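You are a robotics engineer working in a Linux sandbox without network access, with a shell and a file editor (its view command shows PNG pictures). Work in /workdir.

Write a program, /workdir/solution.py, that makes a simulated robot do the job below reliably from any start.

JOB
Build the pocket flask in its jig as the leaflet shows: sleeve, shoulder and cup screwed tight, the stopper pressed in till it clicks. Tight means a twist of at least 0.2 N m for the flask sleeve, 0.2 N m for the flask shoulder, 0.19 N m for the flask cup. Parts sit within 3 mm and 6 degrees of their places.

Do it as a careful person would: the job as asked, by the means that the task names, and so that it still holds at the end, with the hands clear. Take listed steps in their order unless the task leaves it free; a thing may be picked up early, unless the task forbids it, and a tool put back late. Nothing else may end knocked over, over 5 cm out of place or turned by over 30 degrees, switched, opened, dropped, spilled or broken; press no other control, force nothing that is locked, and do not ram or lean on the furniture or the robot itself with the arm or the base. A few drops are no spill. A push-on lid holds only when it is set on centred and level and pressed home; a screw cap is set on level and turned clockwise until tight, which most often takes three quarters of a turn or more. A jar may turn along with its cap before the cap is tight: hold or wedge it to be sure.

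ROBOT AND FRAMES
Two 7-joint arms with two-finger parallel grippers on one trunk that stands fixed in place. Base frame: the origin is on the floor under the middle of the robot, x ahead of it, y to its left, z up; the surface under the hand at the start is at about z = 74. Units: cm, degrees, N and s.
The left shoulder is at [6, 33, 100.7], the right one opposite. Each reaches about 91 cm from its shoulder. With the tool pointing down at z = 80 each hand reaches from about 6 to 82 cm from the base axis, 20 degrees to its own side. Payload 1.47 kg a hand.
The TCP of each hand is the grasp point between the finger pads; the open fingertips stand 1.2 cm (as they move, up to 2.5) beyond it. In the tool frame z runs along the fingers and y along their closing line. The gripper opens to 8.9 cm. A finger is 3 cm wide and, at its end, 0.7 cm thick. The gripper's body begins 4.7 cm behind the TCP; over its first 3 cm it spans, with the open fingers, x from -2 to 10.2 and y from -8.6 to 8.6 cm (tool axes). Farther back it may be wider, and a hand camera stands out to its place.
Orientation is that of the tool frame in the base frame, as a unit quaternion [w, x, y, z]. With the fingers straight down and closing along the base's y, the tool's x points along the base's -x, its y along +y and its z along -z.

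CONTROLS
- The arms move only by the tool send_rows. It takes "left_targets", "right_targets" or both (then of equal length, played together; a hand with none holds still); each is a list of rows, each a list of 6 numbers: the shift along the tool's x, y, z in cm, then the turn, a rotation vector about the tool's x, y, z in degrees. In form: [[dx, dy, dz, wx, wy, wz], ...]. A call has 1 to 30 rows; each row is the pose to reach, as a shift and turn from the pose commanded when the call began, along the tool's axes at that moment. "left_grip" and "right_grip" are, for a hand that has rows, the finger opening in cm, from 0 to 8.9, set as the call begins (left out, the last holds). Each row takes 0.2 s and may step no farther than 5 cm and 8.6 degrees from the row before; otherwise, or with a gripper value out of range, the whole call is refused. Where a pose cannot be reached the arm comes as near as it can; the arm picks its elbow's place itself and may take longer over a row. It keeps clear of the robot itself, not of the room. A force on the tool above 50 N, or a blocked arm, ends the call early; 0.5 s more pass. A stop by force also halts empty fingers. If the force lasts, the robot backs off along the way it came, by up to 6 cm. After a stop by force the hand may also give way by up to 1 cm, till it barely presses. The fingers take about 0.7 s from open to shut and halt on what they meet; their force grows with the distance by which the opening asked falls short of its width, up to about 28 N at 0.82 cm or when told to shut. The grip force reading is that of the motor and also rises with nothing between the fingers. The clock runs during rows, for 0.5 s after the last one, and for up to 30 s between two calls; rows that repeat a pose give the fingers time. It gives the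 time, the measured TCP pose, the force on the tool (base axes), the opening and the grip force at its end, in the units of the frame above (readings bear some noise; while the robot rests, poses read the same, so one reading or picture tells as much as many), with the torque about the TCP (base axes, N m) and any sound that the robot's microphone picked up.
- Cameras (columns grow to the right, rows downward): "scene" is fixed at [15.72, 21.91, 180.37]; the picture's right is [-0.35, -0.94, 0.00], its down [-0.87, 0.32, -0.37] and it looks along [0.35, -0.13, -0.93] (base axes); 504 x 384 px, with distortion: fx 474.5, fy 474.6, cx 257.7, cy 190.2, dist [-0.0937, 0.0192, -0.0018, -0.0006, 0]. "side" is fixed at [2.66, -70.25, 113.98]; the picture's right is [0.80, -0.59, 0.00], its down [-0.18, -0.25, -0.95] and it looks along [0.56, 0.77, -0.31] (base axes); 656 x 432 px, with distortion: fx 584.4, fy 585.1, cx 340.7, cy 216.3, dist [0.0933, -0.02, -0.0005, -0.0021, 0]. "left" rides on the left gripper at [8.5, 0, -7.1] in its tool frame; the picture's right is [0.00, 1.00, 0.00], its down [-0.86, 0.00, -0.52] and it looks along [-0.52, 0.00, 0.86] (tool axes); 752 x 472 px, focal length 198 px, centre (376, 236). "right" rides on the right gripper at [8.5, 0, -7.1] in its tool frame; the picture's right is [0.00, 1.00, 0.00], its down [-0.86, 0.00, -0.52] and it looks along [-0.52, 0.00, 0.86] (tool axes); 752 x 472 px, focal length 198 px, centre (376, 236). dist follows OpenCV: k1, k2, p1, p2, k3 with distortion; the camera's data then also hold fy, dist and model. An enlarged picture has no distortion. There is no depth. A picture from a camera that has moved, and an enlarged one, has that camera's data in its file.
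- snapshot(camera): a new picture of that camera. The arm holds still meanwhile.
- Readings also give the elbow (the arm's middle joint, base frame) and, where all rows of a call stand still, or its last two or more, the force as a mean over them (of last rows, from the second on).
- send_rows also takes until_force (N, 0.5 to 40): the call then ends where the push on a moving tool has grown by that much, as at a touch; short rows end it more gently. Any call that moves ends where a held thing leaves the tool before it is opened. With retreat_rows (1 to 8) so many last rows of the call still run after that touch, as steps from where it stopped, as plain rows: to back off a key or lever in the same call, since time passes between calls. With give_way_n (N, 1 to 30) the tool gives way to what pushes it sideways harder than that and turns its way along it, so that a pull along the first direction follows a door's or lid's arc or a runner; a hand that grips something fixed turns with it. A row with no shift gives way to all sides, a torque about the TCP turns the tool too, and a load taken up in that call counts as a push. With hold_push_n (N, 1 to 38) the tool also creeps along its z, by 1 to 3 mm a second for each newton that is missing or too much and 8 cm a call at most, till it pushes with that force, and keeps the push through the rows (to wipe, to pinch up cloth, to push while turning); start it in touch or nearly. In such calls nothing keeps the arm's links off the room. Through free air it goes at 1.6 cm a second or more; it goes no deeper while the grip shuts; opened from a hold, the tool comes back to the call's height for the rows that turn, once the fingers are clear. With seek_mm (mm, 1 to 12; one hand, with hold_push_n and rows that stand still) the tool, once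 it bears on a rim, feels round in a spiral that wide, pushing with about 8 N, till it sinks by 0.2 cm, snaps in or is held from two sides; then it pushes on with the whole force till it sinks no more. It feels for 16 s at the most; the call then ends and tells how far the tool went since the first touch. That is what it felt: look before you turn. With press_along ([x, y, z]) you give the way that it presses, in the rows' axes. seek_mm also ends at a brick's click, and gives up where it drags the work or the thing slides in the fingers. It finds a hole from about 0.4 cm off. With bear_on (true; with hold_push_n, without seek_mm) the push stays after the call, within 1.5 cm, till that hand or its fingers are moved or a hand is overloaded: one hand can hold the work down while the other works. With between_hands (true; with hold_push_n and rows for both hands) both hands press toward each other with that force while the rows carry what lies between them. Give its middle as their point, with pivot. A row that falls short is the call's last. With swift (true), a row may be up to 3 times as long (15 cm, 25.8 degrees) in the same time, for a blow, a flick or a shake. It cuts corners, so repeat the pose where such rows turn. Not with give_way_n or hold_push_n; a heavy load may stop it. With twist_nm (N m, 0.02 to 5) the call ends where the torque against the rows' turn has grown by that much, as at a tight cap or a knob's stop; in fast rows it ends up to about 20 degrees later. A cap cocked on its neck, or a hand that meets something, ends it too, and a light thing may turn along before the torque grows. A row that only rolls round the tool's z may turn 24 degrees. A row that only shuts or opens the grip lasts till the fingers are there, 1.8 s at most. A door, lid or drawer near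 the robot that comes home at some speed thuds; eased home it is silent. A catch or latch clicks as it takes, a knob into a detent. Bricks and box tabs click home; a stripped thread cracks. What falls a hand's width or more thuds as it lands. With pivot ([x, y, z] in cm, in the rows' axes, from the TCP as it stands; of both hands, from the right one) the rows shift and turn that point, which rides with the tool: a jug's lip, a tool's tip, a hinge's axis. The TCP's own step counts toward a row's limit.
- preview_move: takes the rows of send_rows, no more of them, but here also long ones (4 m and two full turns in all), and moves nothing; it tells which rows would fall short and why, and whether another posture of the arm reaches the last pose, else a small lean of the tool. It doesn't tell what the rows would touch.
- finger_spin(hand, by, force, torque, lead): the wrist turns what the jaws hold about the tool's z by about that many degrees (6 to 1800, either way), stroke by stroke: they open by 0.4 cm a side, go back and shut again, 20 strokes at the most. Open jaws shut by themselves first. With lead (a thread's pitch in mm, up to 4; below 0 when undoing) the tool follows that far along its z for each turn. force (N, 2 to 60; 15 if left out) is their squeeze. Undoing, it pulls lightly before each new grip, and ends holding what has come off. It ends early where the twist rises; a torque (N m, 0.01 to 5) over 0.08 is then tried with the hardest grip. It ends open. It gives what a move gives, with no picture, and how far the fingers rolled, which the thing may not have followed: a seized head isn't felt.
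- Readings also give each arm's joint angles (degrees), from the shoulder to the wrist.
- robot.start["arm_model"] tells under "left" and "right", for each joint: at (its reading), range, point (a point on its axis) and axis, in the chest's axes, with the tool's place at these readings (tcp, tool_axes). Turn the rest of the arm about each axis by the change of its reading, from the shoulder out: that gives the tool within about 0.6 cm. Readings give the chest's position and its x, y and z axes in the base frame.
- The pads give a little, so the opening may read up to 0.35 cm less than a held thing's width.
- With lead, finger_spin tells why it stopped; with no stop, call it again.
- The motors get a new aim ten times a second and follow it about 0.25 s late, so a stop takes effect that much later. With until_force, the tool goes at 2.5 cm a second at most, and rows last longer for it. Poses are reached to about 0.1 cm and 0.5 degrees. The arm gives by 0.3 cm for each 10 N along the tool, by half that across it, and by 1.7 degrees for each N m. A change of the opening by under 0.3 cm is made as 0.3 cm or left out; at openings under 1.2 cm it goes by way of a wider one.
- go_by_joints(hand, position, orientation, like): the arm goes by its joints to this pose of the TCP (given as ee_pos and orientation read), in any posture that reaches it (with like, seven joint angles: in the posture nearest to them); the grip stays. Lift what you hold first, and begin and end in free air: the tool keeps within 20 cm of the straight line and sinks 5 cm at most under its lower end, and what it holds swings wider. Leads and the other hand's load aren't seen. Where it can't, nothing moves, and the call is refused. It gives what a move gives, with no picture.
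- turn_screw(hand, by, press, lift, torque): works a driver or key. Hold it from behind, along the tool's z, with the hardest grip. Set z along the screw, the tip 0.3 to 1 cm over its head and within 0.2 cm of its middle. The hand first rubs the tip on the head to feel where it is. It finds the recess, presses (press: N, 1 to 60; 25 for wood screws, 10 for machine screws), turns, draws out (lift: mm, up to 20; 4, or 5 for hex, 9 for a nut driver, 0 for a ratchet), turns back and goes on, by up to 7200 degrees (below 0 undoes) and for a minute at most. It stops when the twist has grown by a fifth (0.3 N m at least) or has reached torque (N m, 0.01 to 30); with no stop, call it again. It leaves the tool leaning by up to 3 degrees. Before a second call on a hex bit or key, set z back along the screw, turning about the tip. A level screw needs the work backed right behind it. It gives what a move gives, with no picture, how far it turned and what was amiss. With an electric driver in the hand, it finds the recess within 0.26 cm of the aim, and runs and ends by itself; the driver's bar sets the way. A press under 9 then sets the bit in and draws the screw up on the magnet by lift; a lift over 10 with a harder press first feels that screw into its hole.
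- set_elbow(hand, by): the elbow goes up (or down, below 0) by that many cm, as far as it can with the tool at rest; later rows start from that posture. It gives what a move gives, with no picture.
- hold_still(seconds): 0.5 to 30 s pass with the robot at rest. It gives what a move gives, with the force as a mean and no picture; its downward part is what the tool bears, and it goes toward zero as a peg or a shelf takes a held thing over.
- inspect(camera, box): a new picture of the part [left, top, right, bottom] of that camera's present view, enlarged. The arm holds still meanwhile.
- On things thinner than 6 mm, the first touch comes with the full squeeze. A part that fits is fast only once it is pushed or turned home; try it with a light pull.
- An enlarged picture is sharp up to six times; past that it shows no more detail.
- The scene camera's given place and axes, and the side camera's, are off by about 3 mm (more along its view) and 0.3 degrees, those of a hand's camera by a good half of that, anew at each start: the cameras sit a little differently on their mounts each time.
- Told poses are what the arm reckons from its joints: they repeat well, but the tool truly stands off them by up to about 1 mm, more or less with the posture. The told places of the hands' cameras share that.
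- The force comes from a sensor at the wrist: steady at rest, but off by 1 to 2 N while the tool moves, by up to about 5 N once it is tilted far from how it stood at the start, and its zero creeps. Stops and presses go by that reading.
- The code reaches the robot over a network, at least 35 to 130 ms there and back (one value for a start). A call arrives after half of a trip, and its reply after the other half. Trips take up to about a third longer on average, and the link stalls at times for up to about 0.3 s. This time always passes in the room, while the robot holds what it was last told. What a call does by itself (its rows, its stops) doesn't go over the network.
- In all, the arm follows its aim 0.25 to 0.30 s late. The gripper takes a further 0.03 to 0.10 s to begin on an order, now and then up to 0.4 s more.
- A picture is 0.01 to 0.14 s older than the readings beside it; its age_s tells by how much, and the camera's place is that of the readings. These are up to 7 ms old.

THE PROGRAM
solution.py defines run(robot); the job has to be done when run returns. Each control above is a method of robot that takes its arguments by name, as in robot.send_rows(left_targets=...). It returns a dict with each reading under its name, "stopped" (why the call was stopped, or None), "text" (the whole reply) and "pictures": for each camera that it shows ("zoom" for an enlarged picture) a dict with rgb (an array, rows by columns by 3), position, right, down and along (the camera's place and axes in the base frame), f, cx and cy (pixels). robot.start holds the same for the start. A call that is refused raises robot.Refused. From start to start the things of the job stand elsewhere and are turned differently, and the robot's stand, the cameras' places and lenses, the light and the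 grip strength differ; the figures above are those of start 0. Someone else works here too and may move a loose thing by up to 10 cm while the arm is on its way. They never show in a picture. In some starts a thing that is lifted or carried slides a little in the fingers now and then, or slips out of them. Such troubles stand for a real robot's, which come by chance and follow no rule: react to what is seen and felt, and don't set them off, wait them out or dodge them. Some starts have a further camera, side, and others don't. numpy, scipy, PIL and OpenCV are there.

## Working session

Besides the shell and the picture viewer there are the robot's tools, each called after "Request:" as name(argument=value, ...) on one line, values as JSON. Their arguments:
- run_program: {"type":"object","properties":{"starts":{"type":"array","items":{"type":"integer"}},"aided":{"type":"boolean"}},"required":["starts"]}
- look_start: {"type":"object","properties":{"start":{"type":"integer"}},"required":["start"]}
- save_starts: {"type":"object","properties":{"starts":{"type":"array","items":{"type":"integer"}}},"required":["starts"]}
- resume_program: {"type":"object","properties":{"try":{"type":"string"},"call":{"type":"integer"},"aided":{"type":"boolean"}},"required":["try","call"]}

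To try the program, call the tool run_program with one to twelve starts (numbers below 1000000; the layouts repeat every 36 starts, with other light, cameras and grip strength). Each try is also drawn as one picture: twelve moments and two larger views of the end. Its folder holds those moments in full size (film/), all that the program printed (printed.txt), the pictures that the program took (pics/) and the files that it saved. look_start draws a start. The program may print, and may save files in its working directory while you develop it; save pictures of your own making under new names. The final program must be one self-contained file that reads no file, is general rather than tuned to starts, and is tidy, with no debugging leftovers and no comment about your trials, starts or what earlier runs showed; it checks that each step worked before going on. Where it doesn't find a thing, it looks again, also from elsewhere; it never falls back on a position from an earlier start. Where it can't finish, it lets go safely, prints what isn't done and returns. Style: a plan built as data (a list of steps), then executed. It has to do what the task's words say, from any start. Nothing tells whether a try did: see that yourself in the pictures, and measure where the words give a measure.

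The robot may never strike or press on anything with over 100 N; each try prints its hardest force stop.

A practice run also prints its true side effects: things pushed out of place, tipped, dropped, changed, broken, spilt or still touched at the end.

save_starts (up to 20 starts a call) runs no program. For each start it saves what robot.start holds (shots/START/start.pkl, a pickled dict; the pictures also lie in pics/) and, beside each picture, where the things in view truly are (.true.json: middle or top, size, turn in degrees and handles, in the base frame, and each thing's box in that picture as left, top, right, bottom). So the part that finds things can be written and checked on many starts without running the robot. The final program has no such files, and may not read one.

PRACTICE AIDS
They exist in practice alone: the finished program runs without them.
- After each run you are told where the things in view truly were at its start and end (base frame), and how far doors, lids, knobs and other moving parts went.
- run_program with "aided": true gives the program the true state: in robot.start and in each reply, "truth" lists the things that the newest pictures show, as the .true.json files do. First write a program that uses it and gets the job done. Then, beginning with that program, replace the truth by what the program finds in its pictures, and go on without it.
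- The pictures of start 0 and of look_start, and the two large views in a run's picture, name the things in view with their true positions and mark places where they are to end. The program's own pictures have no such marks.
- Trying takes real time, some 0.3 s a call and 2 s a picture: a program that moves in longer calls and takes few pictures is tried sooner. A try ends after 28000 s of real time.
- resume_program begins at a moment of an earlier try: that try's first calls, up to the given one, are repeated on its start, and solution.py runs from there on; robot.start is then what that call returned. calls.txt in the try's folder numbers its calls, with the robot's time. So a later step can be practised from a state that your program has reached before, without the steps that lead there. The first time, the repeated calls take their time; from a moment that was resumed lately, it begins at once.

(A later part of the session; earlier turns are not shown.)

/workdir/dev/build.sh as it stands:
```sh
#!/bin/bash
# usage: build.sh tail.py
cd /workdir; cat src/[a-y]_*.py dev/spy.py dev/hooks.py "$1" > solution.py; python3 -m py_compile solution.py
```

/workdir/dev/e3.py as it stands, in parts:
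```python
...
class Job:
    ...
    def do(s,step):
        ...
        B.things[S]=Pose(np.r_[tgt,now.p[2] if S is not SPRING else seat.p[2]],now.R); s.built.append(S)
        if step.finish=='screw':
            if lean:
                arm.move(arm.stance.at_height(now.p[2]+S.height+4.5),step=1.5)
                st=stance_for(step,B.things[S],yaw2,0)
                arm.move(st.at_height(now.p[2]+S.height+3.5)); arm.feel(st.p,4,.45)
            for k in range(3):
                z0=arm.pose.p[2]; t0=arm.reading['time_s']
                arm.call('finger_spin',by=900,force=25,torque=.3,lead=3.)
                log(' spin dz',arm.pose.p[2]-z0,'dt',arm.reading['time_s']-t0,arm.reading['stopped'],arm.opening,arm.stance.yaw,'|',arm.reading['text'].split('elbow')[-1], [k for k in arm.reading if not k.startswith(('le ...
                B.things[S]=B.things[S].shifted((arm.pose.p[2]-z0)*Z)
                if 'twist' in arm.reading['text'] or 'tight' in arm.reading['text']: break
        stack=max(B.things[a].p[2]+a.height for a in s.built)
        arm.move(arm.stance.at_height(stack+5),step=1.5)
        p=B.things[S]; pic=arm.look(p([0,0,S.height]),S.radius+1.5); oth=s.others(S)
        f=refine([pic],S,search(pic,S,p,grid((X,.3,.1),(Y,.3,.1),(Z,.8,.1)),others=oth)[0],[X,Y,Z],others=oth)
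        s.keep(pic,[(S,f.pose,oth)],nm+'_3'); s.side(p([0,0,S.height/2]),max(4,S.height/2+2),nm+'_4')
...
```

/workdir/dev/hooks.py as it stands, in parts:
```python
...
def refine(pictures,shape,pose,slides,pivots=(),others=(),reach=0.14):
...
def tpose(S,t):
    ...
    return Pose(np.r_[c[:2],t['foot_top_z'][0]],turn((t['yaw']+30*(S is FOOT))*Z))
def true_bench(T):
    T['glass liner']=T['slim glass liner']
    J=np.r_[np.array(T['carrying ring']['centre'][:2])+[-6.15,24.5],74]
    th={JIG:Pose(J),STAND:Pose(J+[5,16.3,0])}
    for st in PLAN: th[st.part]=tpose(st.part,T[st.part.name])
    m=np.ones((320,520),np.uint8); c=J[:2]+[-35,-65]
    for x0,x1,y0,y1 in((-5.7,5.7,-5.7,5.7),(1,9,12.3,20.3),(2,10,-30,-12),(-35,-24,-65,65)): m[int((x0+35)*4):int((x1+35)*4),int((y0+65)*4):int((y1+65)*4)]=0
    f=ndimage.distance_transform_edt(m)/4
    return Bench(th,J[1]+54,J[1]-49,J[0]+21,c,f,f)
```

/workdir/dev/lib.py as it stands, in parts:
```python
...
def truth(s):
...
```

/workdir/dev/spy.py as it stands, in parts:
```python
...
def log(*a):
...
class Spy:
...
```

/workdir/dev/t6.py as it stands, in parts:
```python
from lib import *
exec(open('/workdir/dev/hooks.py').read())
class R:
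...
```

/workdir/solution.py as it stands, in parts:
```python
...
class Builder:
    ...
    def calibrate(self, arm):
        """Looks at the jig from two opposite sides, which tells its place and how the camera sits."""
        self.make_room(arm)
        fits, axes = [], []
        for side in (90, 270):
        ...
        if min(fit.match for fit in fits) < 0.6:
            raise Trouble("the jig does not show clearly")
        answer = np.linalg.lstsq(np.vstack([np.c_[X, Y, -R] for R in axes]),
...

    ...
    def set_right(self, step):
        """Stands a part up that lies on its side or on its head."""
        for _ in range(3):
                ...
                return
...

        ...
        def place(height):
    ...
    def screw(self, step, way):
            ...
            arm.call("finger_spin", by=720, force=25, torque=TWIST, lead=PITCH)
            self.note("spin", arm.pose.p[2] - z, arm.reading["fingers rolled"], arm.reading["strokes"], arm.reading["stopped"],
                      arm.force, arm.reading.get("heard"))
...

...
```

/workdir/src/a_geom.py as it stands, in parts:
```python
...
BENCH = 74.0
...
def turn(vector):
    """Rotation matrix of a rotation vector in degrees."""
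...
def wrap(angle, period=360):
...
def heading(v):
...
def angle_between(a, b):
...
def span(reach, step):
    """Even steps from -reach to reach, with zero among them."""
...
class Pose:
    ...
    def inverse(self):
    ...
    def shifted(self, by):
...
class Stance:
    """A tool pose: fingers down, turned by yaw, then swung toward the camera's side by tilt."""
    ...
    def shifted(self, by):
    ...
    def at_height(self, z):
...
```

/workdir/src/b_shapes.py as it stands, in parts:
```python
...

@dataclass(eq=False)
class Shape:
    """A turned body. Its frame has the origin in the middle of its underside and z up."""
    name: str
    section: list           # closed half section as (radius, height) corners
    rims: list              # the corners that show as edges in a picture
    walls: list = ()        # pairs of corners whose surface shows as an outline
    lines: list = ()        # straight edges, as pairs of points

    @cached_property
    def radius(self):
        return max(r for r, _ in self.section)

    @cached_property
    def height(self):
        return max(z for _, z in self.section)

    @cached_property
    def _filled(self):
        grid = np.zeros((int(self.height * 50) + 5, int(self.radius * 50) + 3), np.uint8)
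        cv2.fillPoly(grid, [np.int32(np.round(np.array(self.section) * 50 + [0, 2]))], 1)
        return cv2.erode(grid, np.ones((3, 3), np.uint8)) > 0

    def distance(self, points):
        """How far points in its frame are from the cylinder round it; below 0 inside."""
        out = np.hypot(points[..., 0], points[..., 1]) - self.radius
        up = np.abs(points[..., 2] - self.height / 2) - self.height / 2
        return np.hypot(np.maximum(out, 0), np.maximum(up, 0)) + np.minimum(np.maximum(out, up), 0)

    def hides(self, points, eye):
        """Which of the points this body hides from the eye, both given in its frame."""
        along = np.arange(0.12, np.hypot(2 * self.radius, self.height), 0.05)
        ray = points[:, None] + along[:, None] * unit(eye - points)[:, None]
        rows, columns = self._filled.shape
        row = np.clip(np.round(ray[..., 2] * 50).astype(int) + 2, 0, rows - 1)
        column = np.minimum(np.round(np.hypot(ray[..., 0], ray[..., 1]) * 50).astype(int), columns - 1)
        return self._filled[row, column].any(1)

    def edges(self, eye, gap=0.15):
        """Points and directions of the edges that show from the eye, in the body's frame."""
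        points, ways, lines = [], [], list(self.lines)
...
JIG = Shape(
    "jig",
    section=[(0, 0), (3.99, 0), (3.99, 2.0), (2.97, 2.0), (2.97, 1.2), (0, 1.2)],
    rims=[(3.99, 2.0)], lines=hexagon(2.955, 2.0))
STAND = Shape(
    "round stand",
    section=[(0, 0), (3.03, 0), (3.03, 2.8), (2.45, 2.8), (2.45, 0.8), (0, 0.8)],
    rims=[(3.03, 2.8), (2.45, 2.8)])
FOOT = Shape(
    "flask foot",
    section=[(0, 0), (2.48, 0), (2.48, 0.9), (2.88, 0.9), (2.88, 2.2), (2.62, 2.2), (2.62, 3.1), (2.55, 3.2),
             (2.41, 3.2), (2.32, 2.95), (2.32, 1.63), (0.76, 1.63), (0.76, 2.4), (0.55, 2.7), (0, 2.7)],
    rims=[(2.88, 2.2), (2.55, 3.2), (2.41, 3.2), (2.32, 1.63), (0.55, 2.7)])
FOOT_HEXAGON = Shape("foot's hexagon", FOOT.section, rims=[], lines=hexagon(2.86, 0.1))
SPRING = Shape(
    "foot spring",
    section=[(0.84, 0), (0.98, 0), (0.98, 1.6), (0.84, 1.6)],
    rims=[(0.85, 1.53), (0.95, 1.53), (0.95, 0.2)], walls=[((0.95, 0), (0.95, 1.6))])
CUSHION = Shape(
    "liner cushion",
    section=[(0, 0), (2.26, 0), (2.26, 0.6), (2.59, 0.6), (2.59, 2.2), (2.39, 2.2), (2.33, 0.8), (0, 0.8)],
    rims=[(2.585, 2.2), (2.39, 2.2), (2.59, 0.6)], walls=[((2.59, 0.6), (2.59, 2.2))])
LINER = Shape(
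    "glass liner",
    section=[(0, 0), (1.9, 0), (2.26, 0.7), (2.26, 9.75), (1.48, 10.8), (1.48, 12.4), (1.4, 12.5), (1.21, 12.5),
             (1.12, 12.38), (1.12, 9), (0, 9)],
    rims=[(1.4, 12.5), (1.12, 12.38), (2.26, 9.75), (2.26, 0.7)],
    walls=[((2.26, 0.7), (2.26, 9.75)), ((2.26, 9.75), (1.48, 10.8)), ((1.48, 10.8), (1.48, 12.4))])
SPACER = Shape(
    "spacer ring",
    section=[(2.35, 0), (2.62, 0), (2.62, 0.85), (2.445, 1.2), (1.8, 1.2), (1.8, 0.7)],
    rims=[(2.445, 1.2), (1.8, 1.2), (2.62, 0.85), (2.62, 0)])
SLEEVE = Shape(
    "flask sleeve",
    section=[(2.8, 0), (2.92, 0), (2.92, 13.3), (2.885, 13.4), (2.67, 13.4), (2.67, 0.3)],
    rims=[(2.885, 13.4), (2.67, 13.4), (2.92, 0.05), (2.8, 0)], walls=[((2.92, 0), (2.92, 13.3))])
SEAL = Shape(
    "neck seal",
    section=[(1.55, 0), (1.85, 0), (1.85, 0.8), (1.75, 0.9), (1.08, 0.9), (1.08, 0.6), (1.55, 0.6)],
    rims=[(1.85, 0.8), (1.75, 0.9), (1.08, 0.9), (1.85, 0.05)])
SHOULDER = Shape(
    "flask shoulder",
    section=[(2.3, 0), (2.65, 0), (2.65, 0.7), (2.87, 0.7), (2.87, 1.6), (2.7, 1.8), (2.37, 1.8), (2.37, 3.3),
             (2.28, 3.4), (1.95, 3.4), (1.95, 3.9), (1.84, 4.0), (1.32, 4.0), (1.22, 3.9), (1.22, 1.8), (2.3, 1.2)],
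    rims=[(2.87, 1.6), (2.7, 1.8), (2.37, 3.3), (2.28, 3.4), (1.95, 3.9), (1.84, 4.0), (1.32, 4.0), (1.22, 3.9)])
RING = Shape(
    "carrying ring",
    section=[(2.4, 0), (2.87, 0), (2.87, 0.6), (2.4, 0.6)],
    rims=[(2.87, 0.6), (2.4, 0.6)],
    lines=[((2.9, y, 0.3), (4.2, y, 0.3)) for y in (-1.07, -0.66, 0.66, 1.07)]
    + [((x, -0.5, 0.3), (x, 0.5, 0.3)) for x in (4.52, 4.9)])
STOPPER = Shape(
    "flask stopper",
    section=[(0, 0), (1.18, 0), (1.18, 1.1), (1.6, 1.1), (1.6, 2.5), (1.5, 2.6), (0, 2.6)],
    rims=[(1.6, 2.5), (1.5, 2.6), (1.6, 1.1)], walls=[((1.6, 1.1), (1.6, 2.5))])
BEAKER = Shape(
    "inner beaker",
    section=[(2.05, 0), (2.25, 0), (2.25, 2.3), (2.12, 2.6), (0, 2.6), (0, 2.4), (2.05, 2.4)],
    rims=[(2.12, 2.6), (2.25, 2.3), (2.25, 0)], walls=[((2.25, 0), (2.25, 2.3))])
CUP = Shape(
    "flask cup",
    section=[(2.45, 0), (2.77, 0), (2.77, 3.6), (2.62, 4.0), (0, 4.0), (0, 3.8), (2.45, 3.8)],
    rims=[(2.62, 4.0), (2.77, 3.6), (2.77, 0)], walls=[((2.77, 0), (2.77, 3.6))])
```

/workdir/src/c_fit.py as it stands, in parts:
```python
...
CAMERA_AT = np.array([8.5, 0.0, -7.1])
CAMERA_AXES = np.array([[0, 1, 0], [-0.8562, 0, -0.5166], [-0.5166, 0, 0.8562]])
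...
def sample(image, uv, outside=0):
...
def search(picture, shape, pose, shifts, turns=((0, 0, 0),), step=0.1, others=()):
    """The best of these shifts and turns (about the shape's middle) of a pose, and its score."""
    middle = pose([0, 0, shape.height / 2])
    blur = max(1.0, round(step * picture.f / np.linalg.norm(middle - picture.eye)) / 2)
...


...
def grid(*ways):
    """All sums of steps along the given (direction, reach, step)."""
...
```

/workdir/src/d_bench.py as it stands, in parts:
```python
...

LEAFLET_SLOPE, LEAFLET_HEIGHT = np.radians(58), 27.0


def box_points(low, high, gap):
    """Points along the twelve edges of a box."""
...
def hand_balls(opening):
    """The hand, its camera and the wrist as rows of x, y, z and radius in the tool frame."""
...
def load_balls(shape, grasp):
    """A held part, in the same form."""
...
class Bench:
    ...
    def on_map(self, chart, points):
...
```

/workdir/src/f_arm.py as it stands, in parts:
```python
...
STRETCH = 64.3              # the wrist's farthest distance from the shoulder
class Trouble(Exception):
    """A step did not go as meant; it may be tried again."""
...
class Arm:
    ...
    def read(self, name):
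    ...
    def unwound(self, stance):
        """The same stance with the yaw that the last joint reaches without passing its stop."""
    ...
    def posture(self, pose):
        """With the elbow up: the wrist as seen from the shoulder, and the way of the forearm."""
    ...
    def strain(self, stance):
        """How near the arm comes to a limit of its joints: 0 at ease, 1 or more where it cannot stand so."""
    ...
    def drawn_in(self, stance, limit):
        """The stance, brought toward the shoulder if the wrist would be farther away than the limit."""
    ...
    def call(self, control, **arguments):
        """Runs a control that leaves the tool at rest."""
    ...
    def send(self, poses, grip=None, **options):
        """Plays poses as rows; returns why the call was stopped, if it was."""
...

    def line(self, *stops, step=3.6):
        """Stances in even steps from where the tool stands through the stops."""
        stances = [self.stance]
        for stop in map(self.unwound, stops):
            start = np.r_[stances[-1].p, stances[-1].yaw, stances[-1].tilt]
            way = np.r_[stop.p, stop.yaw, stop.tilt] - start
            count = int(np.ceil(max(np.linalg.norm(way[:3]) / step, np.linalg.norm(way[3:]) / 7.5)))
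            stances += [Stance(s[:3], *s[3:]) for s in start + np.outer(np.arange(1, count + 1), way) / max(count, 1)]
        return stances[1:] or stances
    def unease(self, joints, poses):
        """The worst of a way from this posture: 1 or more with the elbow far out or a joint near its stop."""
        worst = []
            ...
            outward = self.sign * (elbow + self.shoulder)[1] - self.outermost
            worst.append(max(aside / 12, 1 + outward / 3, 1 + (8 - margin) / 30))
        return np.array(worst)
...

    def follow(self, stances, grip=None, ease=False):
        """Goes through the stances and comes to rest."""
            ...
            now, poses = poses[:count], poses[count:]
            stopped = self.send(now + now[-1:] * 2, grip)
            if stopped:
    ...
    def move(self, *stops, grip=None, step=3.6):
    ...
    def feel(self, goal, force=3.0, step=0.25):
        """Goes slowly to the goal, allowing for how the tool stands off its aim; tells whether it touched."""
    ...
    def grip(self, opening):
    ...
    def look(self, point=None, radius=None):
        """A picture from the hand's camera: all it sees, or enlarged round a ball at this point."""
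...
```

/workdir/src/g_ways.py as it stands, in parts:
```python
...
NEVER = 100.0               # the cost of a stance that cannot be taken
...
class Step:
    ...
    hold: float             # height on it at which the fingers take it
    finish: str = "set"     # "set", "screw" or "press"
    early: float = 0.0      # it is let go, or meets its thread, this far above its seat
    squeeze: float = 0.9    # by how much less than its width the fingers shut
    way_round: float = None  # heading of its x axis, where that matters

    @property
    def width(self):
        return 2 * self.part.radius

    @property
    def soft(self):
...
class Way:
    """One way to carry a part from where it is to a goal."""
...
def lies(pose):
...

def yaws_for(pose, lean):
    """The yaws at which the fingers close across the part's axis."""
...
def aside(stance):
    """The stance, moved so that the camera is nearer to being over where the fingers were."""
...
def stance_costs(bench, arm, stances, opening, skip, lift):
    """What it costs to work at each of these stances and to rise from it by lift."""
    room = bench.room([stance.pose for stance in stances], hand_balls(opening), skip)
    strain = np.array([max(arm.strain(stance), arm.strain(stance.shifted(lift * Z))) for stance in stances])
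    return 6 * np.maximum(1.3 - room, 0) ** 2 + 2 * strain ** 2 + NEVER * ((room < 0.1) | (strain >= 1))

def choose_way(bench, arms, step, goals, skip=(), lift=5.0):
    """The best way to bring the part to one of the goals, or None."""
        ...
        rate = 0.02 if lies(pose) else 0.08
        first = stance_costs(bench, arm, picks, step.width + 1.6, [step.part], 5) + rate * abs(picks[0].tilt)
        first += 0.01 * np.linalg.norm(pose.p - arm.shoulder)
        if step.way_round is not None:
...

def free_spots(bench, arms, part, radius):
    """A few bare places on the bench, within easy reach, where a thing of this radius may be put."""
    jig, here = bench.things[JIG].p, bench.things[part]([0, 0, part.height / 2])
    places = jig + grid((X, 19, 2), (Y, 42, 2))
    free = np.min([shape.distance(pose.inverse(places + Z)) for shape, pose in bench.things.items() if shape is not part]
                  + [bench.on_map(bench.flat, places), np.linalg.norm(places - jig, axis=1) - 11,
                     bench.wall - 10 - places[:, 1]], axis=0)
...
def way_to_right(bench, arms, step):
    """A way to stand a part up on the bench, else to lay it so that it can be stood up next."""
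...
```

View /workdir/m.png

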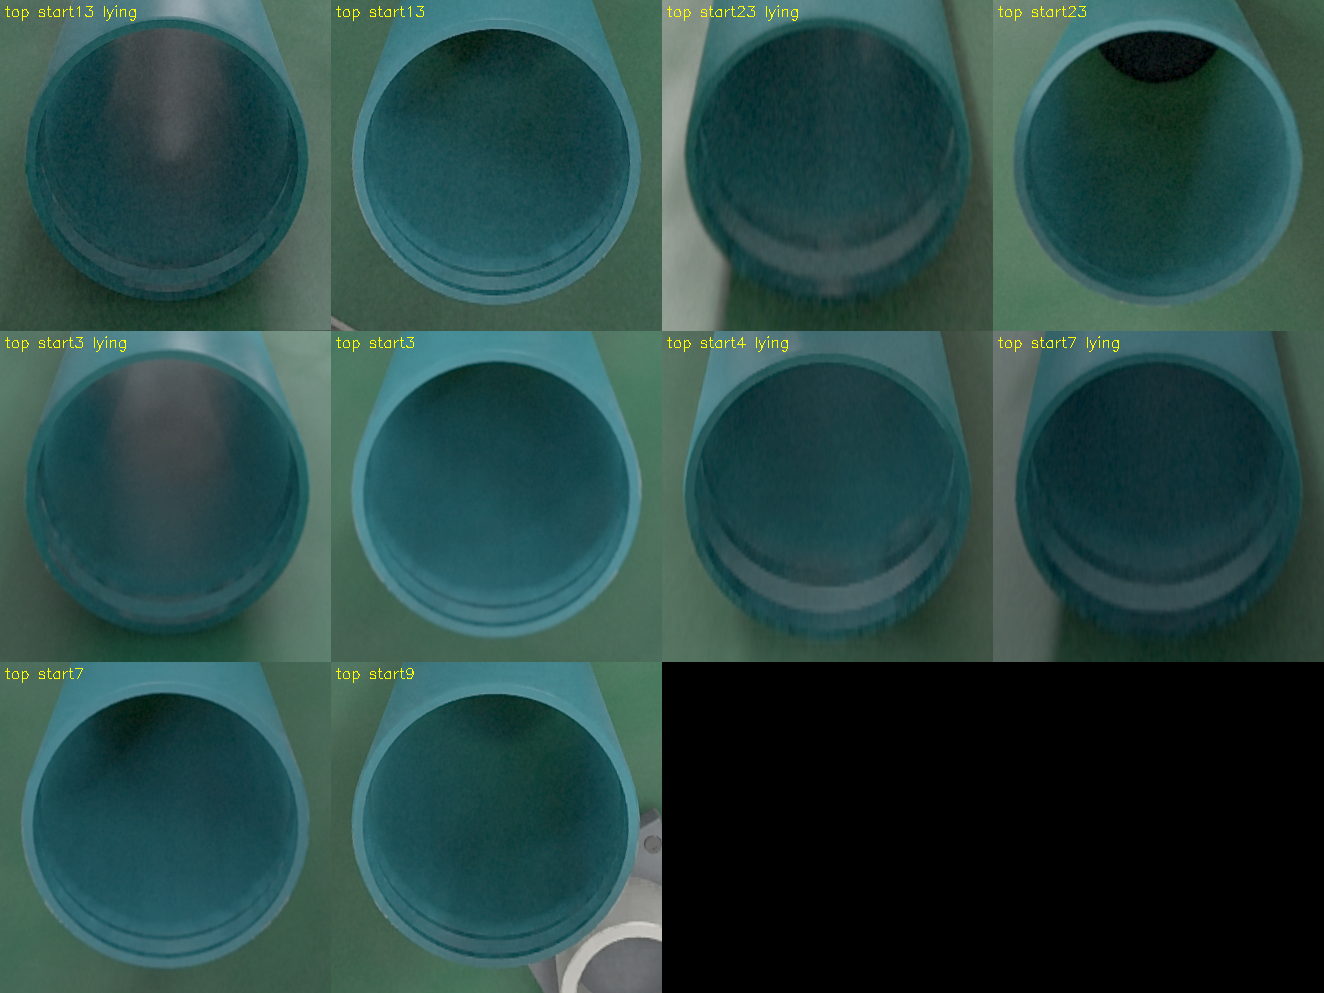

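```bash
cd /workdir; python3 - <<'EOF'
import re
s=open('src/b_shapes.py').read()
def rep(name,body):
    global s
    s,n=re.subn(r'(?ms)^%s = Shape\(\n.*?(?=^[A-Z_]+ = |\Z)'%name,body.lstrip('\n'),s); assert n==1,name
rep('LINER','''
LINER = Shape(
    "glass liner",
    section=[(0, 0), (1.9, 0), (2.26, 0.7), (2.26, 9.77), (1.48, 10.8), (1.48, 12.36), (1.33, 12.5), (1.27, 12.5),
             (1.12, 12.36), (1.12, 9), (0, 9)],
    rims=[(1.48, 12.36), (1.12, 12.36), (2.26, 9.77), (2.26, 0.7)],
    walls=[((2.26, 0.7), (2.26, 9.77)), ((2.26, 9.77), (1.48, 10.8)), ((1.48, 10.8), (1.48, 12.36))])
''')
rep('SHOULDER','''
SHOULDER = Shape(
    "flask shoulder",
    section=[(2.3, 0), (2.65, 0), (2.65, 0.7), (2.88, 0.7), (2.88, 1.55), (2.69, 1.83), (2.37, 1.83), (2.37, 3.3),
             (2.28, 3.4), (1.94, 3.4), (1.94, 3.9), (1.83, 4.0), (1.34, 4.0), (1.23, 3.9), (1.23, 1.8), (2.3, 1.2)],
    rims=[(2.88, 1.55), (2.69, 1.83), (2.28, 3.4), (1.94, 3.9), (1.83, 4.0), (1.34, 4.0), (1.23, 3.9)])
''')
rep('STOPPER','''
STOPPER = Shape(
    "flask stopper",
    section=[(0, 0), (1.18, 0), (1.18, 1.2), (1.6, 1.2), (1.6, 2.48), (1.47, 2.6), (0, 2.6)],
    rims=[(1.6, 2.48), (1.47, 2.6), (1.6, 1.2)], walls=[((1.6, 1.2), (1.6, 2.48))])
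''')
rep('BEAKER','''
BEAKER = Shape(
    "inner beaker",
    section=[(2.05, 0), (2.21, 0), (2.21, 2.35), (2.11, 2.6), (0, 2.6), (0, 2.4), (2.05, 2.4)],
    rims=[(2.11, 2.6), (2.21, 0.1)], walls=[((2.21, 0), (2.21, 2.35))])
''')
rep('CUP','''
CUP = Shape(
    "flask cup",
    section=[(2.45, 0), (2.73, 0), (2.73, 3.65), (2.615, 4.0), (0, 4.0), (0, 3.8), (2.45, 3.8)],
    rims=[(2.615, 4.0), (2.73, 0.15)], walls=[((2.73, 0), (2.73, 3.65))])


''')
open('src/b_shapes.py','w').write(s)

s=open('src/d_bench.py').read()
i=s.index('@dataclass\nclass Bench')
s=s[:i]+'''@dataclass
class Bench:
    """What is known to stand where."""
    things: dict = field(default_factory=dict)      # shape: pose
    wall: float = np.inf    # y of the wall on the left
    rack: float = -np.inf   # y at which the tall things on the right begin
    leaflet: float = np.inf     # x of the leaflet's foot
    flat: np.ndarray = None     # over CELLS: how far it is to the plates and to the bench's edge

    @property
    def middle(self):
        return self.things[JIG].p[1] if JIG in self.things else 0.0

    def on_jig(self, shape):
        return shape in self.things and np.linalg.norm((self.things[shape].p - self.things[JIG].p)[:2]) < 2.5

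    def within(self, arm, point):
        """Whether a point lies on this arm's side of the bench, so that the other arm is out of its way."""
        return arm.sign * (point[1] - self.middle) > -9

    def from_plates(self, points):
        return sample(self.flat, (points[..., 1::-1] - CELLS[0, 0, 1::-1]) / CELL) if self.flat is not None else np.inf

    def room(self, poses, balls, skip=(), doubt=0.0):
        """For each tool pose, the least distance of the balls from all things but those to skip.

        With doubt, the loose things count as if they might have been moved that far."""
        points = np.array([pose(balls[:, :3]) for pose in poses])
        x, y, z = points[..., 0], points[..., 1], points[..., 2] - BENCH
        gaps = [self.wall - 1.5 - y, np.maximum(y - self.rack, z - 21),
                np.maximum((self.leaflet - x) * np.sin(LEAFLET_SLOPE) + z * np.cos(LEAFLET_SLOPE), z - LEAFLET_HEIGHT),
                np.where(balls[:, 2] < -3, z - 1.2, np.inf),
                np.hypot(self.from_plates(points), np.maximum(z - 1.2, 0) * 2) + 0.1]
        for shape, pose in self.things.items():
            if shape not in skip:
                gap = shape.distance(pose.inverse(points))
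                if doubt and shape in PARTS and not self.on_jig(shape):
                    gap = np.maximum(gap - doubt, points[..., 2] - shape.top(pose))
                gaps.append(gap)
        return (np.min(gaps, axis=0) - balls[:, 3]).min(1)


'''
s=s.replace("LEAFLET_SLOPE, LEAFLET_HEIGHT = np.radians(58), 27.0\n","""LEAFLET_SLOPE, LEAFLET_HEIGHT = np.radians(58), 27.0
CELL = 0.2                  # the bench is mapped in cells of this size, as far as the arms reach
CELLS = np.stack(np.meshgrid(np.arange(22, 98, CELL), np.arange(-62, 74, CELL), BENCH, indexing="ij"), -1)[:, :, 0]
""")
open('src/d_bench.py','w').write(s)

s=open('src/b_shapes.py').read()
s=s.replace('''    def distance(self, points):''','''    def middle(self, pose):
        return pose([0, 0, self.height / 2])

    def top(self, pose):
        """The height of its highest point."""
        up = min(abs(pose.axis[2]), 1)
        return self.middle(pose)[2] + up * self.height / 2 + np.sqrt(1 - up ** 2) * self.radius

    def distance(self, points):''')
s=s.rstrip('\n')+"\nPARTS = [FOOT, SPRING, CUSHION, LINER, SPACER, SLEEVE, SEAL, SHOULDER, RING, STOPPER, BEAKER, CUP]\n\n\n"
open('src/b_shapes.py','w').write(s)

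s=open('src/c_fit.py').read()
s=s.replace("middle = pose([0, 0, shape.height / 2])","middle = shape.middle(pose)")
open('src/c_fit.py','w').write(s)

s=open('src/f_arm.py').read()
s=s.replace('''    def line(self, *stops, step=3.6):
        """Stances in even steps from where the tool stands through the stops."""
        stances = [self.stance]''','''    def line(self, *stops, step=3.6, start=None):
        """Stances in even steps through the stops, from the start or from where the tool stands."""
        stances = [start or self.stance]''')
s=s.replace('''            start = np.r_[stances[-1].p, stances[-1].yaw, stances[-1].tilt]
            way = np.r_[stop.p, stop.yaw, stop.tilt] - start''','''            last = np.r_[stances[-1].p, stances[-1].yaw, stances[-1].tilt]
            way = np.r_[stop.p, stop.yaw, stop.tilt] - last''').replace("for s in start + np.outer","for s in last + np.outer")
s=s.replace("worst.append(max(aside / 12, 1 + outward / 3, 1 + (8 - margin) / 30))","worst.append(max(aside / 12, 1 + outward / 3, 1 + (8 - margin) / 30, 1 + (12 - abs(joints[5])) / 20))")
s=s.replace('''"""The worst of a way from this posture: 1 or more with the elbow far out or a joint near its stop."""''','''"""Along a way from this posture: 1 or more with the elbow far out, a joint near its stop or the wrist straight."""''')
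s=s.replace('''    def follow(self, stances, grip=None, ease=False):''','''    def follow(self, stances, grip=None, ease=False, **options):''').replace("stopped = self.send(now + now[-1:] * 2, grip)","stopped = self.send(now + now[-1:] * 2, grip, **options)")
open('src/f_arm.py','w').write(s)

s=open('src/g_ways.py').read()
s=s.replace('''    squeeze: float = 0.9    # by how much less than its width the fingers shut
''','''    soft: bool = False      # it squashes in the grip and slides out at a touch
    slack: float = 0.27     # how far above its seat it may seem to be and still count as home
''').replace('''    @property
    def soft(self):
        return self.squeeze < 0.9

''','')
s=s.replace('''    strain = np.array([max(arm.strain(stance), arm.strain(stance.shifted(lift * Z))) for stance in stances])
''','''    strain = np.array([max(arm.strain(Stance(stance.p + rise * Z, stance.yaw, share * stance.tilt))
                           for rise, share in [(0, 1), (lift, 1)] + [(lift, 0.5)] * int(abs(stance.tilt) > 45))
                       for stance in stances])
''')
s=s.replace("bench.things[part]([0, 0, part.height / 2])","part.middle(bench.things[part])").replace("bench.on_map(bench.flat, places)","bench.from_plates(places[None])[0]")
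open('src/g_ways.py','w').write(s)
EOF
cat > src/h_work.py <<'EOF'
# ---------------------------------------------------------------- the work

PITCH = 3.5                 # of the threads, mm
SQUEEZE = 0.9               # by how much less than a part's width the fingers shut
TRIES = 6


class Builder:
    def __init__(self, robot):
        self.robot = robot
        self.arms = [Arm(robot, "left"), Arm(robot, "right")]
        self.bench = Bench()
        self.built = [JIG]      # the things that are home on the jig's axis
        self.holder = None      # the arm that holds a part
        self.grasp = None       # that part's pose in the tool frame

    @property
    def jig(self):
        return self.bench.things[JIG]

    @property
    def top(self):
        """The height of what stands on the jig."""
        return max(shape.top(pose) for shape, pose in self.bench.things.items() if self.bench.on_jig(shape))

    @property
    def held(self):
        return self.holder.pose @ self.grasp

    def stack(self, without=None):
        return [(shape, self.bench.things[shape]) for shape in self.built if shape is not without]

    # -------- getting about

    def travel(self, arm, goal, opening=None, load=None):
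        """Goes up, across and down by feel to a stance, no higher over the things between than it takes."""
        balls = hand_balls(max(opening or 0, arm.opening))
        if load:
            balls = np.r_[balls, load_balls(load, self.grasp)]

        def room(stances, doubt=0):
            return self.bench.room([stance.pose for stance in stances], balls, [load], doubt).min()

        start, goal = arm.stance, arm.unwound(goal)
        limit = max(STRETCH - 1, *(np.linalg.norm(arm.posture(end.pose)[0]) for end in (start, goal)))
        at_ends = min(1.5, room([start, goal]) - 0.1)
        between = min(1.5, room([start.at_height(125), goal.at_height(125)]) - 0.1)
        for height in np.arange(max(start.p[2], goal.p[2]), 125, 1.5):
            stops = [start.at_height(height), goal.at_height(height)]
            if max(abs(start.tilt), abs(goal.tilt)) > 20 and abs(goal.yaw - start.yaw) > 30:
                stops[1:1] = [Stance(stop.p, stop.yaw) for stop in stops]   # it turns with the fingers down
            up, across, down = ([arm.drawn_in(stance, limit) for stance in leg] for leg in
                                (arm.line(stops[0]), arm.line(*stops[1:], start=stops[0]), arm.line(goal, start=stops[-1])))
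            if room(up + down) >= at_ends and room(across, doubt=10) >= between:
                arm.follow(up + across, opening, ease=True)
                return arm.follow(down, until_force=5) if height > goal.p[2] + 0.1 else None
        raise Trouble("there is no clear way for the hand")

    def park(self, arm):
        y = max(arm.sign * self.bench.middle + 33, 27) * arm.sign
        stance = Stance(np.array([46, y, 103.0]), 180 - 90 * arm.sign)
        if np.linalg.norm(arm.pose.p - stance.p) > 1:
            self.travel(arm, stance)

    def make_room(self, arm):
        for other in self.arms:
            if other is not arm:
                self.park(other)

    # -------- looking round

    def look_round(self, shift=0.0):
        """Pictures of the whole bench from above, half of them by each hand."""
        pictures = []
        for arm, rows in zip(self.arms, ((32, 10), (-28, -6))):
            self.make_room(arm)
            for x, y in ((44, rows[0]), (64, rows[0]), (64, rows[1]), (44, rows[1])):
                stance = Stance(np.array([x + shift, y - arm.sign * abs(shift), 101.0]), 180 + 90 * arm.sign, 31)
                self.travel(arm, arm.drawn_in(stance, STRETCH - 1), 8.9)
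                pictures.append(arm.look())
        return pictures

    def calibrate(self, arm):
        """Looks at the jig from two opposite sides, which tells its place and how the camera sits."""
        self.make_room(arm)
        fits, axes = [], []
        for side in (90, 270):
            stance = Stance(self.jig([0, 0, 11]), heading(self.jig.p - arm.shoulder) + side)
            self.travel(arm, arm.drawn_in(stance, STRETCH - 1), 7)
            picture = arm.look(self.jig([0, 0, 2]), 5)
            guess, _ = search(picture, JIG, self.jig, grid((X, 0.8, 0.1), (Y, 0.8, 0.1)))
            fits.append(refine([picture], JIG, guess, [X, Y, Z], [3 * Z]))
            axes.append(picture.tool.R)
        if min(fit.match for fit in fits) < 0.6:
            raise Trouble("the jig does not show clearly")
        answer = np.linalg.lstsq(np.vstack([np.c_[X, Y, -R] for R in axes]),
                                 np.concatenate([fit.pose.p - BENCH * Z for fit in fits]), rcond=None)[0]
        arm.mount = arm.mount + answer[2:]
        arm.axis = np.r_[answer[:2], BENCH]
        self.bench.things[JIG] = Pose(arm.axis, fits[-1].pose.R)

    # -------- taking a part

    def sight_loose(self, arm, step):
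        """Measures a part's place from close by."""
        part, pose = step.part, self.bench.things[step.part]
        picture = arm.look(part.middle(pose), np.hypot(part.radius, part.height / 2) + 1)
        turns = span(6, 2)[:, None] * Z if lies(pose) or step.way_round is not None else [0 * Z]
        guess, _ = search(picture, part, pose, grid((X, 0.7, 0.1), (Y, 0.7, 0.1)), turns)
        fit = refine([picture], part, guess, [X, Y], [3 * Z] * (len(turns) > 1))
        if fit.match < 0.45:
            raise Trouble("it is not where it was")
        return fit.pose

    def pick(self, step, way):
        arm, part, pose = way.arm, step.part, self.bench.things[step.part]
        top, yaw, on_jig = part.top(pose), way.pick_yaw, self.bench.on_jig(part)
        self.make_room(arm)
        self.travel(arm, step.stance(pose, yaw, way.lean).at_height(top + 4.5), step.width + 1.6)
        if not on_jig:
            pose = self.bench.things[part] = self.sight_loose(arm, step)
        stance = step.stance(pose, yaw + wrap(heading(pose.axis) - yaw, 180) * lies(pose), way.lean)
        arm.move(stance.at_height(top + 3))
        if arm.feel(stance.p, force=4, step=0.45) and arm.pose.p[2] > stance.p[2] + 0.2:
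            raise Trouble("the fingers met something beside it")
        self.grasp = arm.pose.inverse @ pose
        self.grasp = self.grasp.shifted(-self.grasp([0, 0, step.hold])[1] * Y)
        arm.grip(step.width - SQUEEZE)
        if abs(arm.opening - step.width) > 0.4 and not step.soft:
            arm.grip(step.width + 1.2)
            raise Trouble("the fingers do not hold it as meant")
        if on_jig and step.twist:
            arm.call("finger_spin", by=-720, force=25, lead=-PITCH)
        self.holder = arm
        del self.bench.things[part]
        arm.move(arm.stance.shifted(3 * Z), step=1.0)

    def sight_held(self, step):
        """Measures how the part sits in the fingers, in which it may have slid."""
        arm, part, pose = self.holder, step.part, self.held
        picture = arm.look(part.middle(pose), np.hypot(part.radius, part.height / 2) + 1)
        across = arm.pose.R[:, 1]
        ahead = np.cross(across, pose.axis)
        squash = np.eye(3) - np.outer(across, across) * step.soft * (1 - (arm.opening + 0.05) / step.width)
        pose = Pose(pose.p, squash @ pose.R)
        turns = [3 * pose.axis] * (step.way_round is not None)
        fit = refine([picture], part, pose, [0.05 * ahead, 0.1 * across, 0.02 * pose.axis], turns)
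        if fit.match < 0.7:
            guess, _ = search(picture, part, pose.shifted(-0.4 * pose.axis), grid((ahead, 1.0, 0.1), (pose.axis, 1.2, 0.1)),
                              span(18, 3)[:, None] * across)
            slid = refine([picture], part, guess, [ahead, 0.1 * across, pose.axis], [5 * across] + turns)
            fit = slid if slid.match > max(0.5, fit.match + 0.15) else fit
        if fit.match < 0.35:
            raise Trouble("it does not show between the fingers")
        pose = Pose(fit.pose.p, Rotation.from_matrix(np.linalg.solve(squash, fit.pose.R)).as_matrix())
        if part is FOOT:
            guess, _ = search(picture, FOOT_HEXAGON, pose, grid((Z, 0.15, 0.05)), span(30, 1)[:, None] * pose.axis, 0.05)
            pose = Pose(pose.p, refine([picture], FOOT_HEXAGON, guess, 0.1 * np.eye(3), [3 * pose.axis], reach=0.08).pose.R)
        self.grasp = arm.pose.inverse @ pose

    def let_go(self, step):
        """Opens the fingers and draws them clear of the part."""
        arm, pose = self.holder, self.held
        arm.grip(step.width + 1.2)
        self.holder, self.bench.things[step.part] = None, pose
        if abs(arm.stance.tilt) > 35:
            arm.move(arm.stance.shifted(2 * Z - 4 * arm.aim.axis), step=2)
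        else:
            arm.move(arm.drawn_in(arm.stance.at_height(step.part.top(pose) + 4.5), STRETCH + 0.3), step=1.5)

    def put_down(self, step, way):
        """Sets the held part on the bench at the way's goal."""
        arm, stance = way.arm, step.stance(way.goal, way.put_yaw, way.lean)
        self.travel(arm, stance.shifted(4 * Z), load=step.part)
        self.sight_held(step)
        if not lies(way.goal):
            stance = self.level(step, way.goal.p)
        arm.move(stance.shifted(1.5 * Z), step=1.5)
        arm.feel(stance.p - (0 if step.soft else 0.6) * Z, step=0.2)
        self.let_go(step)
        self.bench.things[step.part] = Pose(way.goal.p, way.goal.R if lies(way.goal) else upright(self.bench.things[step.part]))

    def set_right(self, step):
        """Stands a part up that lies on its side or on its head."""
        for _ in range(3):
            if self.bench.things[step.part].axis[2] > 0.7:
                return
            way = way_to_right(self.bench, self.arms, step)
            if not way:
                raise Trouble("there is no way to stand it up")
            self.pick(step, way)
            self.put_down(step, way)

    # -------- fitting a part

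    def sight_mark(self, step):
        """Where the holding hand's camera, standing as it does, sees the axis that the part has to go on."""
        arm, mark = self.holder, step.mark
        pose = Pose(np.r_[arm.axis[:2], self.bench.things[mark].p[2]], self.bench.things[mark].R)
        picture = arm.look(pose([0, 0, mark.height]), mark.radius + 1)
        others = self.stack(mark) + [(step.part, self.held)]
        guess, _ = search(picture, mark, pose, grid((X, 0.25, 0.05), (Y, 0.25, 0.05)), step=0.05, others=others)
        fit = refine([picture], mark, guess, [0.2 * X, 0.2 * Y], others=others, reach=0.08)
        return (fit.pose.p if fit.match > 0.45 else arm.axis)[:2]

    def level(self, step, place, turn_by=0.0):
        """The stance in which the held part stands upright at this place."""
        now = self.holder.stance
        lean = np.degrees(np.arcsin(self.held.axis @ turn(now.yaw * Z) @ -X))
        stance = Stance(np.zeros(3), now.yaw + turn_by, now.tilt + lean)
        return stance.shifted(place - stance.pose.R @ self.grasp.p)

    def seat(self, step, way):
        """Brings the held part over the jig and lowers it onto its seat, feeling for the way in if it bears on a rim."""
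        arm, part, top, rest = way.arm, step.part, self.top, BENCH + step.seat + step.early
        over = step.stance(Pose(np.r_[arm.axis[:2], top + 1.7]), way.put_yaw, way.lean)
        for _ in range(3):
            self.travel(arm, arm.drawn_in(aside(over), STRETCH), load=part)
            self.sight_held(step)
            axis = self.sight_mark(step)
            facing = heading(self.held.R[:, 0])
            turn_by = (wrap(heading(self.jig.R[:, 0]) - facing, 60) if part is FOOT
                       else 0 if step.way_round is None else wrap(step.way_round - facing))
            stance = self.level(step, np.r_[axis, top + 0.6], turn_by)
            arm.move(stance.shifted(1.1 * Z), stance, step=1.5)
            lowest = rest if part is SPRING or step.soft else rest - 0.4
            for height in [*np.arange(top - 4, rest + 1.5, -4.0), lowest]:
                if arm.feel(np.r_[axis, height] - arm.pose.R @ self.grasp.p, step=0.2 if height == lowest else 0.3):
                    break
            self.note("put", self.held.p - arm.axis, arm.force)
            if self.held.p[2] > rest + 0.25 and not step.soft:
                arm.send([arm.aim] * 5, hold_push_n=8, seek_mm=3, press_along=(arm.aim.R.T @ -Z).tolist())
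                self.note("seek", self.held.p - arm.axis, arm.force, arm.reading["stopped"])
            if self.held.p[2] < rest + 0.3 or step.soft:
                return
            arm.move(arm.stance.shifted((top + 1.7 - self.held.p[2]) * Z), step=1.0)
        raise Trouble("it does not go down to its seat")

    def press(self, step):
        arm = self.holder
        for force in (24, 30, 36):
            arm.send([arm.aim] * 10, hold_push_n=force, press_along=(arm.aim.R.T @ -Z).tolist())
            heard = str(arm.reading.get("heard"))
            self.note("press", force, self.held.p - arm.axis, arm.force, heard)
            if "click" in heard or "snap" in heard:
                return arm.send([arm.aim] * 5, hold_push_n=1, press_along=(arm.aim.R.T @ -Z).tolist())
        self.let_go(step)
        raise Trouble("it does not click")

    def screw(self, step, way):
        """Turns the part until it is tight, with a fresh, upright grip if the hand leans."""
        arm, pose = way.arm, Pose(self.jig([0, 0, step.seat + step.early]))
        if abs(arm.stance.tilt) > 2.5:
            self.let_go(step)
            arm, yaw = easiest_grip(self.bench, self.arms, step, pose, self.built)
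            stance = step.stance(Pose(np.r_[arm.axis[:2], pose.p[2]]), yaw, 0)
            self.make_room(arm)
            self.travel(arm, arm.drawn_in(stance.at_height(self.top + 3), STRETCH + 0.3), step.width + 1.6)
            arm.feel(stance.p, force=4, step=0.45)
            self.holder, self.grasp = arm, arm.pose.inverse @ pose
        rolled = 0
        for _ in range(4):
            arm.call("finger_spin", by=720, force=25, torque=step.twist, lead=PITCH)
            rolled += arm.reading["fingers rolled"]
            tight = "twist" in str(arm.reading["stopped"])
            self.note("spin", self.held.p - arm.axis, rolled, arm.reading["stopped"], arm.force, arm.reading.get("heard"))
            if tight and rolled > 400:
                return self.probe(step, arm)
        self.let_go(step)
        raise Trouble("it does not screw down")

    def check(self, step, arm):
        """Makes sure by eye that the part is home; if not, notes where on the jig it lies."""
        part, others = step.part, self.stack()
        home = Pose(np.r_[arm.axis[:2], BENCH + step.seat], upright(self.bench.things.pop(part)))
        picture = arm.look(home([0, 0, part.height]), part.radius + 2)
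        turns = [3 * Z] * (step.way_round is not None)
        for reach, leans in ((0.3, [0]), (1.5, [0, 8, 16, 24])):
            shifts = grid((X, reach, reach / 10 + 0.02), (Y, reach, reach / 10 + 0.02), (Z, 0.45, 0.15)) + 0.3 * Z
            tilts = [turn(side * Z) @ X * lean for lean in leans for side in range(0, 360, 45 if lean else 360)]
            guess, _ = search(picture, part, home, shifts, tilts, reach / 10 + 0.02, others)
            fit = refine([picture], part, guess, [X, Y, Z], [5 * X, 5 * Y] + turns, others)
            if fit.match > 0.6:
                break
        off, lean = part.middle(fit.pose) - part.middle(home), angle_between(fit.pose.axis, Z)
        self.note("check", off, round(lean, 1), round(fit.match, 2))
        self.peek(step, "after")
        if fit.match < 0.5:
            raise Trouble("it does not show on the jig")
        if off[2] > step.slack or np.hypot(*off[:2]) > 0.35 or lean > 4.5:
            self.bench.things[part] = Pose(home.p + np.r_[off[:2], max(off[2], 0)], upright(fit.pose))
            raise Trouble("it sits askew")
        self.bench.things[part] = Pose(home.p, upright(fit.pose))

    def fit(self, step):
        """One try at a step, from wherever its part is now."""
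        part = step.part
        if part not in self.bench.things:
            raise Trouble("it is not to be found")
        self.set_right(step)
        goal = Pose(self.jig([0, 0, step.seat]))
        way = choose_way(self.bench, self.arms, step, [goal], self.built, self.top + 1.7 - goal.p[2])
        if not way:
            raise Trouble("there is no way to take it")
        self.note("way", part.name, way.arm.side, np.array([way.cost, way.lean, way.pick_yaw, way.put_yaw]))
        self.pick(step, way)
        self.seat(step, way)
        if step.pressed:
            self.press(step)
        if step.twist:
            self.screw(step, way)
        arm = self.holder
        self.let_go(step)
        self.check(step, arm)
        self.built.append(part)

    def recover(self, step):
        """Frees the hands and finds out anew where the loose parts are."""
        for arm in self.arms:
            if arm is self.holder:
                try:
                    self.sight_held(step)
                    self.bench.things[step.part] = self.held
                    way = way_back(self.bench, arm, step)
                    self.put_down(step, way)
                except Trouble:
                    self.holder = None
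        if not self.bench.on_jig(step.part):
            self.survey()

    def build(self, plan):
        """Works through the plan; returns the steps that could not be done."""
        for k, step in enumerate(plan):
            for _ in range(TRIES):
                try:
                    self.fit(step)
                    break
                except Trouble as trouble:
                    print(f"{step.part.name}: {trouble}")
                    self.note("TROUBLE", trouble)
                    self.recover(step)
            else:
                return plan[k:]
        return []


PLAN = [
    Step(FOOT, JIG, seat=1.2, hold=1.1),
    Step(SPRING, FOOT, seat=2.8, hold=1.0, early=0.65, slack=0.6),
    Step(CUSHION, FOOT, seat=4.0, hold=1.0, early=0.05, soft=True),
    Step(LINER, CUSHION, seat=4.85, hold=8.4),
    Step(SPACER, LINER, seat=14.7, hold=0.2),
    Step(SLEEVE, JIG, seat=3.4, hold=11.4, early=0.55, twist=0.45),
    Step(SEAL, SLEEVE, seat=16.75, hold=0.2, early=0.05, soft=True),
    Step(SHOULDER, SLEEVE, seat=16.1, hold=0.85, early=0.55, twist=0.4),
    Step(RING, SHOULDER, seat=17.9, hold=0.1, way_round=-90),
    Step(STOPPER, SHOULDER, seat=18.9, hold=1.4, early=0.1, pressed=True),
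    Step(BEAKER, RING, seat=19.45, hold=1.0),
    Step(CUP, RING, seat=18.5, hold=0.9, early=0.55, twist=0.3),
]
EOF
python3 - <<'EOF'
s=open('/workdir/src/g_ways.py').read()
s=s.replace('''    finish: str = "set"     # "set", "screw" or "press"
''','''    twist: float = 0.0      # it is screwed on this tight
    pressed: bool = False   # it is pressed in till it clicks
''')
s=s.replace('''def yaws_for(''','''def upright(pose):
    """The axes of a part that stands upright and faces the same way."""
    return turn(heading(pose.R[:, 0]) * Z)


def yaws_for(''')
s=s.replace('''        first = stance_costs(bench, arm, picks, step.width + 1.6, [step.part], 5) + rate * abs(picks[0].tilt)
''','''        beside = [step.part, *skip] if bench.on_jig(step.part) else [step.part]
        first = stance_costs(bench, arm, picks, step.width + 1.6, beside, 5) + rate * abs(picks[0].tilt)
''')
s=s.replace('''def free_spots(''','''def easiest_grip(bench, arms, step, pose, skip):
    """The arm and the yaw with which the part is best held from straight above."""
    yaws = yaws_for(pose, 0)
    costs = np.array([stance_costs(bench, arm, [step.stance(pose, yaw, 0) for yaw in yaws], step.width + 1.6,
                                   [step.part, *skip], 0) for arm in arms])
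    i, j = np.unravel_index(costs.argmin(), costs.shape)
    return arms[i], yaws[j]


def free_spots(''')
s=s.rstrip('\n')+'''


def way_back(bench, arm, step):
    """A way to set a held part down on the bench, upright or lying as it is."""
    pose, now = bench.things[step.part], arm.stance
    ways = []
    for spot in free_spots(bench, [arm], step.part, np.hypot(step.part.radius, step.part.height / 2 * lies(pose))):
        goal = (Pose(spot + step.part.radius * Z - pose.axis * step.part.height / 2, pose.R) if lies(pose) else Pose(spot))
        lean = now.tilt - step.stance(pose, now.yaw, 0).tilt
        yaws = [now.yaw] if lies(pose) else yaws_for(goal, lean)
        costs = stance_costs(bench, arm, [step.stance(goal, yaw, lean) for yaw in yaws], step.width + 1.2, [step.part], 5)
        ways.append(Way(costs.min() + NEVER * (not bench.within(arm, spot)), arm, lean, now.yaw, yaws[costs.argmin()], goal))
    return min(ways, key=lambda way: way.cost)


'''
open('/workdir/src/g_ways.py','w').write(s)
s=open('/workdir/dev/hooks.py').read()
i=s.index('def true_bench')
s=s[:i]+'''def true_bench(T,J=None):
    T['glass liner']=T['slim glass liner']
    if J is None: J=np.r_[np.array(T['carrying ring']['centre'][:2])+[-6.05,24.6],74]
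    th={JIG:Pose(J),STAND:Pose(J+[5,16.3,0])}
    for st in PLAN: th[st.part]=tpose(st.part,T[st.part.name])
    m=np.ones(CELLS.shape[:2],np.uint8); d=CELLS-J
    for x0,x1,y0,y1 in((-5.7,5.7,-5.7,5.7),(1,9,12.3,20.3),(2,10,-30,-12),(-95,-24,-95,95)): m[(d[...,0]>x0)&(d[...,0]<x1)&(d[...,1]>y0)&(d[...,1]<y1)]=0
    f=(ndimage.distance_transform_edt(m)*CELL).astype(np.float32)
    return Bench(th,J[1]+54,J[1]-49,J[0]+21,f)
def keep(name,pics,extra=None):
    pickle.dump(([{k:(v if k!='tool' else (v.p,v.R)) for k,v in p.__dict__.items() if k!='_slopes'} for p in pics],extra),open(name+'.pkl','wb'))
'''
open('/workdir/dev/hooks.py','w').write(s)
EOF
cat > dev/e5.py <<'EOF'


def _survey(s):
    for arm in s.arms: arm.move(arm.drawn_in(arm.stance.at_height(max(arm.pose.p[2],100)),STRETCH))
    pics=s.look_round(); keep('survey%03d'%s.robot.n,pics,dict(s.robot.truth))
    b=true_bench(s.robot.truth,s.jig.p if JIG in s.bench.things else None)
    for S in s.built:
        if S in s.bench.things: b.things[S]=s.bench.things[S]
    s.bench=b; s.arms[0].outermost=b.wall-13.5
Builder.survey=_survey
def _probe(s,step,arm):
    if step.part is CUP:
        s.peek(step,'tight')
        for S in (SHOULDER,SLEEVE): s.note('   yaw',S.name,s.robot.truth[S.name]['yaw'])
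        if PROBE:
          for t in (.45,.6,.8,1.1):
            arm.call("finger_spin", by=90, force=25, torque=t, lead=PITCH); s.note('probe',t,arm.reading["fingers rolled"],arm.reading["stopped"],arm.reading.get("heard"))
            s.peek(step,'probe'); s.note('   yaw',[s.robot.truth[S.name]['yaw'] for S in (SHOULDER,SLEEVE,FOOT)])
Builder.probe=_probe
def look_ends(b):
    pose=b.bench.things[SLEEVE]; arm=b.arms[0]; pics=[]; tags=[]
    b.make_room(arm)
    for z,sg in((13.4,1),(0,-1)):
        c=pose([0,0,z]); best=None
        for yaw in range(0,360,15):
            for out,dz in((10,12),(7,12),(10,17)):
                st=Stance(np.zeros(3),yaw); st=st.shifted(c+sg*out*pose.axis+(dz+2)*Z-st.pose(CAMERA_AT))
                loc=CAMERA_AXES@(st.pose.inverse(c)-CAMERA_AT)
                cost=stance_costs(b.bench,arm,[st],8.9,[],3)[0]+angle_between(loc,Z)/30+(dz+10-out)/10+100*(not b.bench.within(arm,st.p))
                if best is None or cost<best[0]: best=(cost,st)
        if best[0]<50:
            b.travel(arm,best[1],8.9); pics.append(arm.look(c,4)); tags.append(z)
    keep('ends',pics,(tags,pose.p,pose.R))
def run(robot):
    global PROBE
    robot=_spy[0]=Spy(robot); b=Builder(robot)
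    b.survey(); PROBE=b.jig.p[1]>6
    for arm in b.arms[::-1]: b.calibrate(arm); b.note('cal',arm.axis,arm.mount-CAMERA_AT)
    look_ends(b)
    log('LEFT',[s.part.name for s in b.build(PLAN)])
EOF
dev/build.sh dev/e5.py; cat dev/t6.py
```

```text
from lib import *
exec(open('/workdir/dev/hooks.py').read())
class R:
    def __init__(s,n): s.start=pickle.load(open(f'/workdir/shots/{n}/start.pkl','rb')); s.truth=truth(n)
for n in map(int,sys.argv[1:]):
    r=R(n); b=Builder(r); b.bench=true_bench(r.truth); b.arms[0].outermost=b.bench.wall-13.5; out=[]
    for st in PLAN:
        for _ in range(3):
            if b.bench.things[st.part].axis[2]>.7: break
            w=way_to_right(b.bench,b.arms,st)
            if not w: out.append('NONE-right'); b.bench.things[st.part]=Pose(b.jig.p+[-12,10,0]); break
            out.append('(%s%d %.1f %s)'%(w.arm.side[0],w.lean,w.cost,'lay' if lies(w.goal) else 'up')); b.bench.things[st.part]=w.goal
        goal=Pose(b.jig.p+st.seat*Z)
        w=choose_way(b.bench,b.arms,st,[goal],b.built,b.top+1.7-goal.p[2])
        out.append(st.part.name.split()[-1][:4]+(':%s%d/%.1f'%(w.arm.side[0],w.lean,w.cost) if w else ':NONE'))
        b.bench.things[st.part]=goal; b.built.append(st.part)
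    print(n,' '.join(out),flush=True)
```

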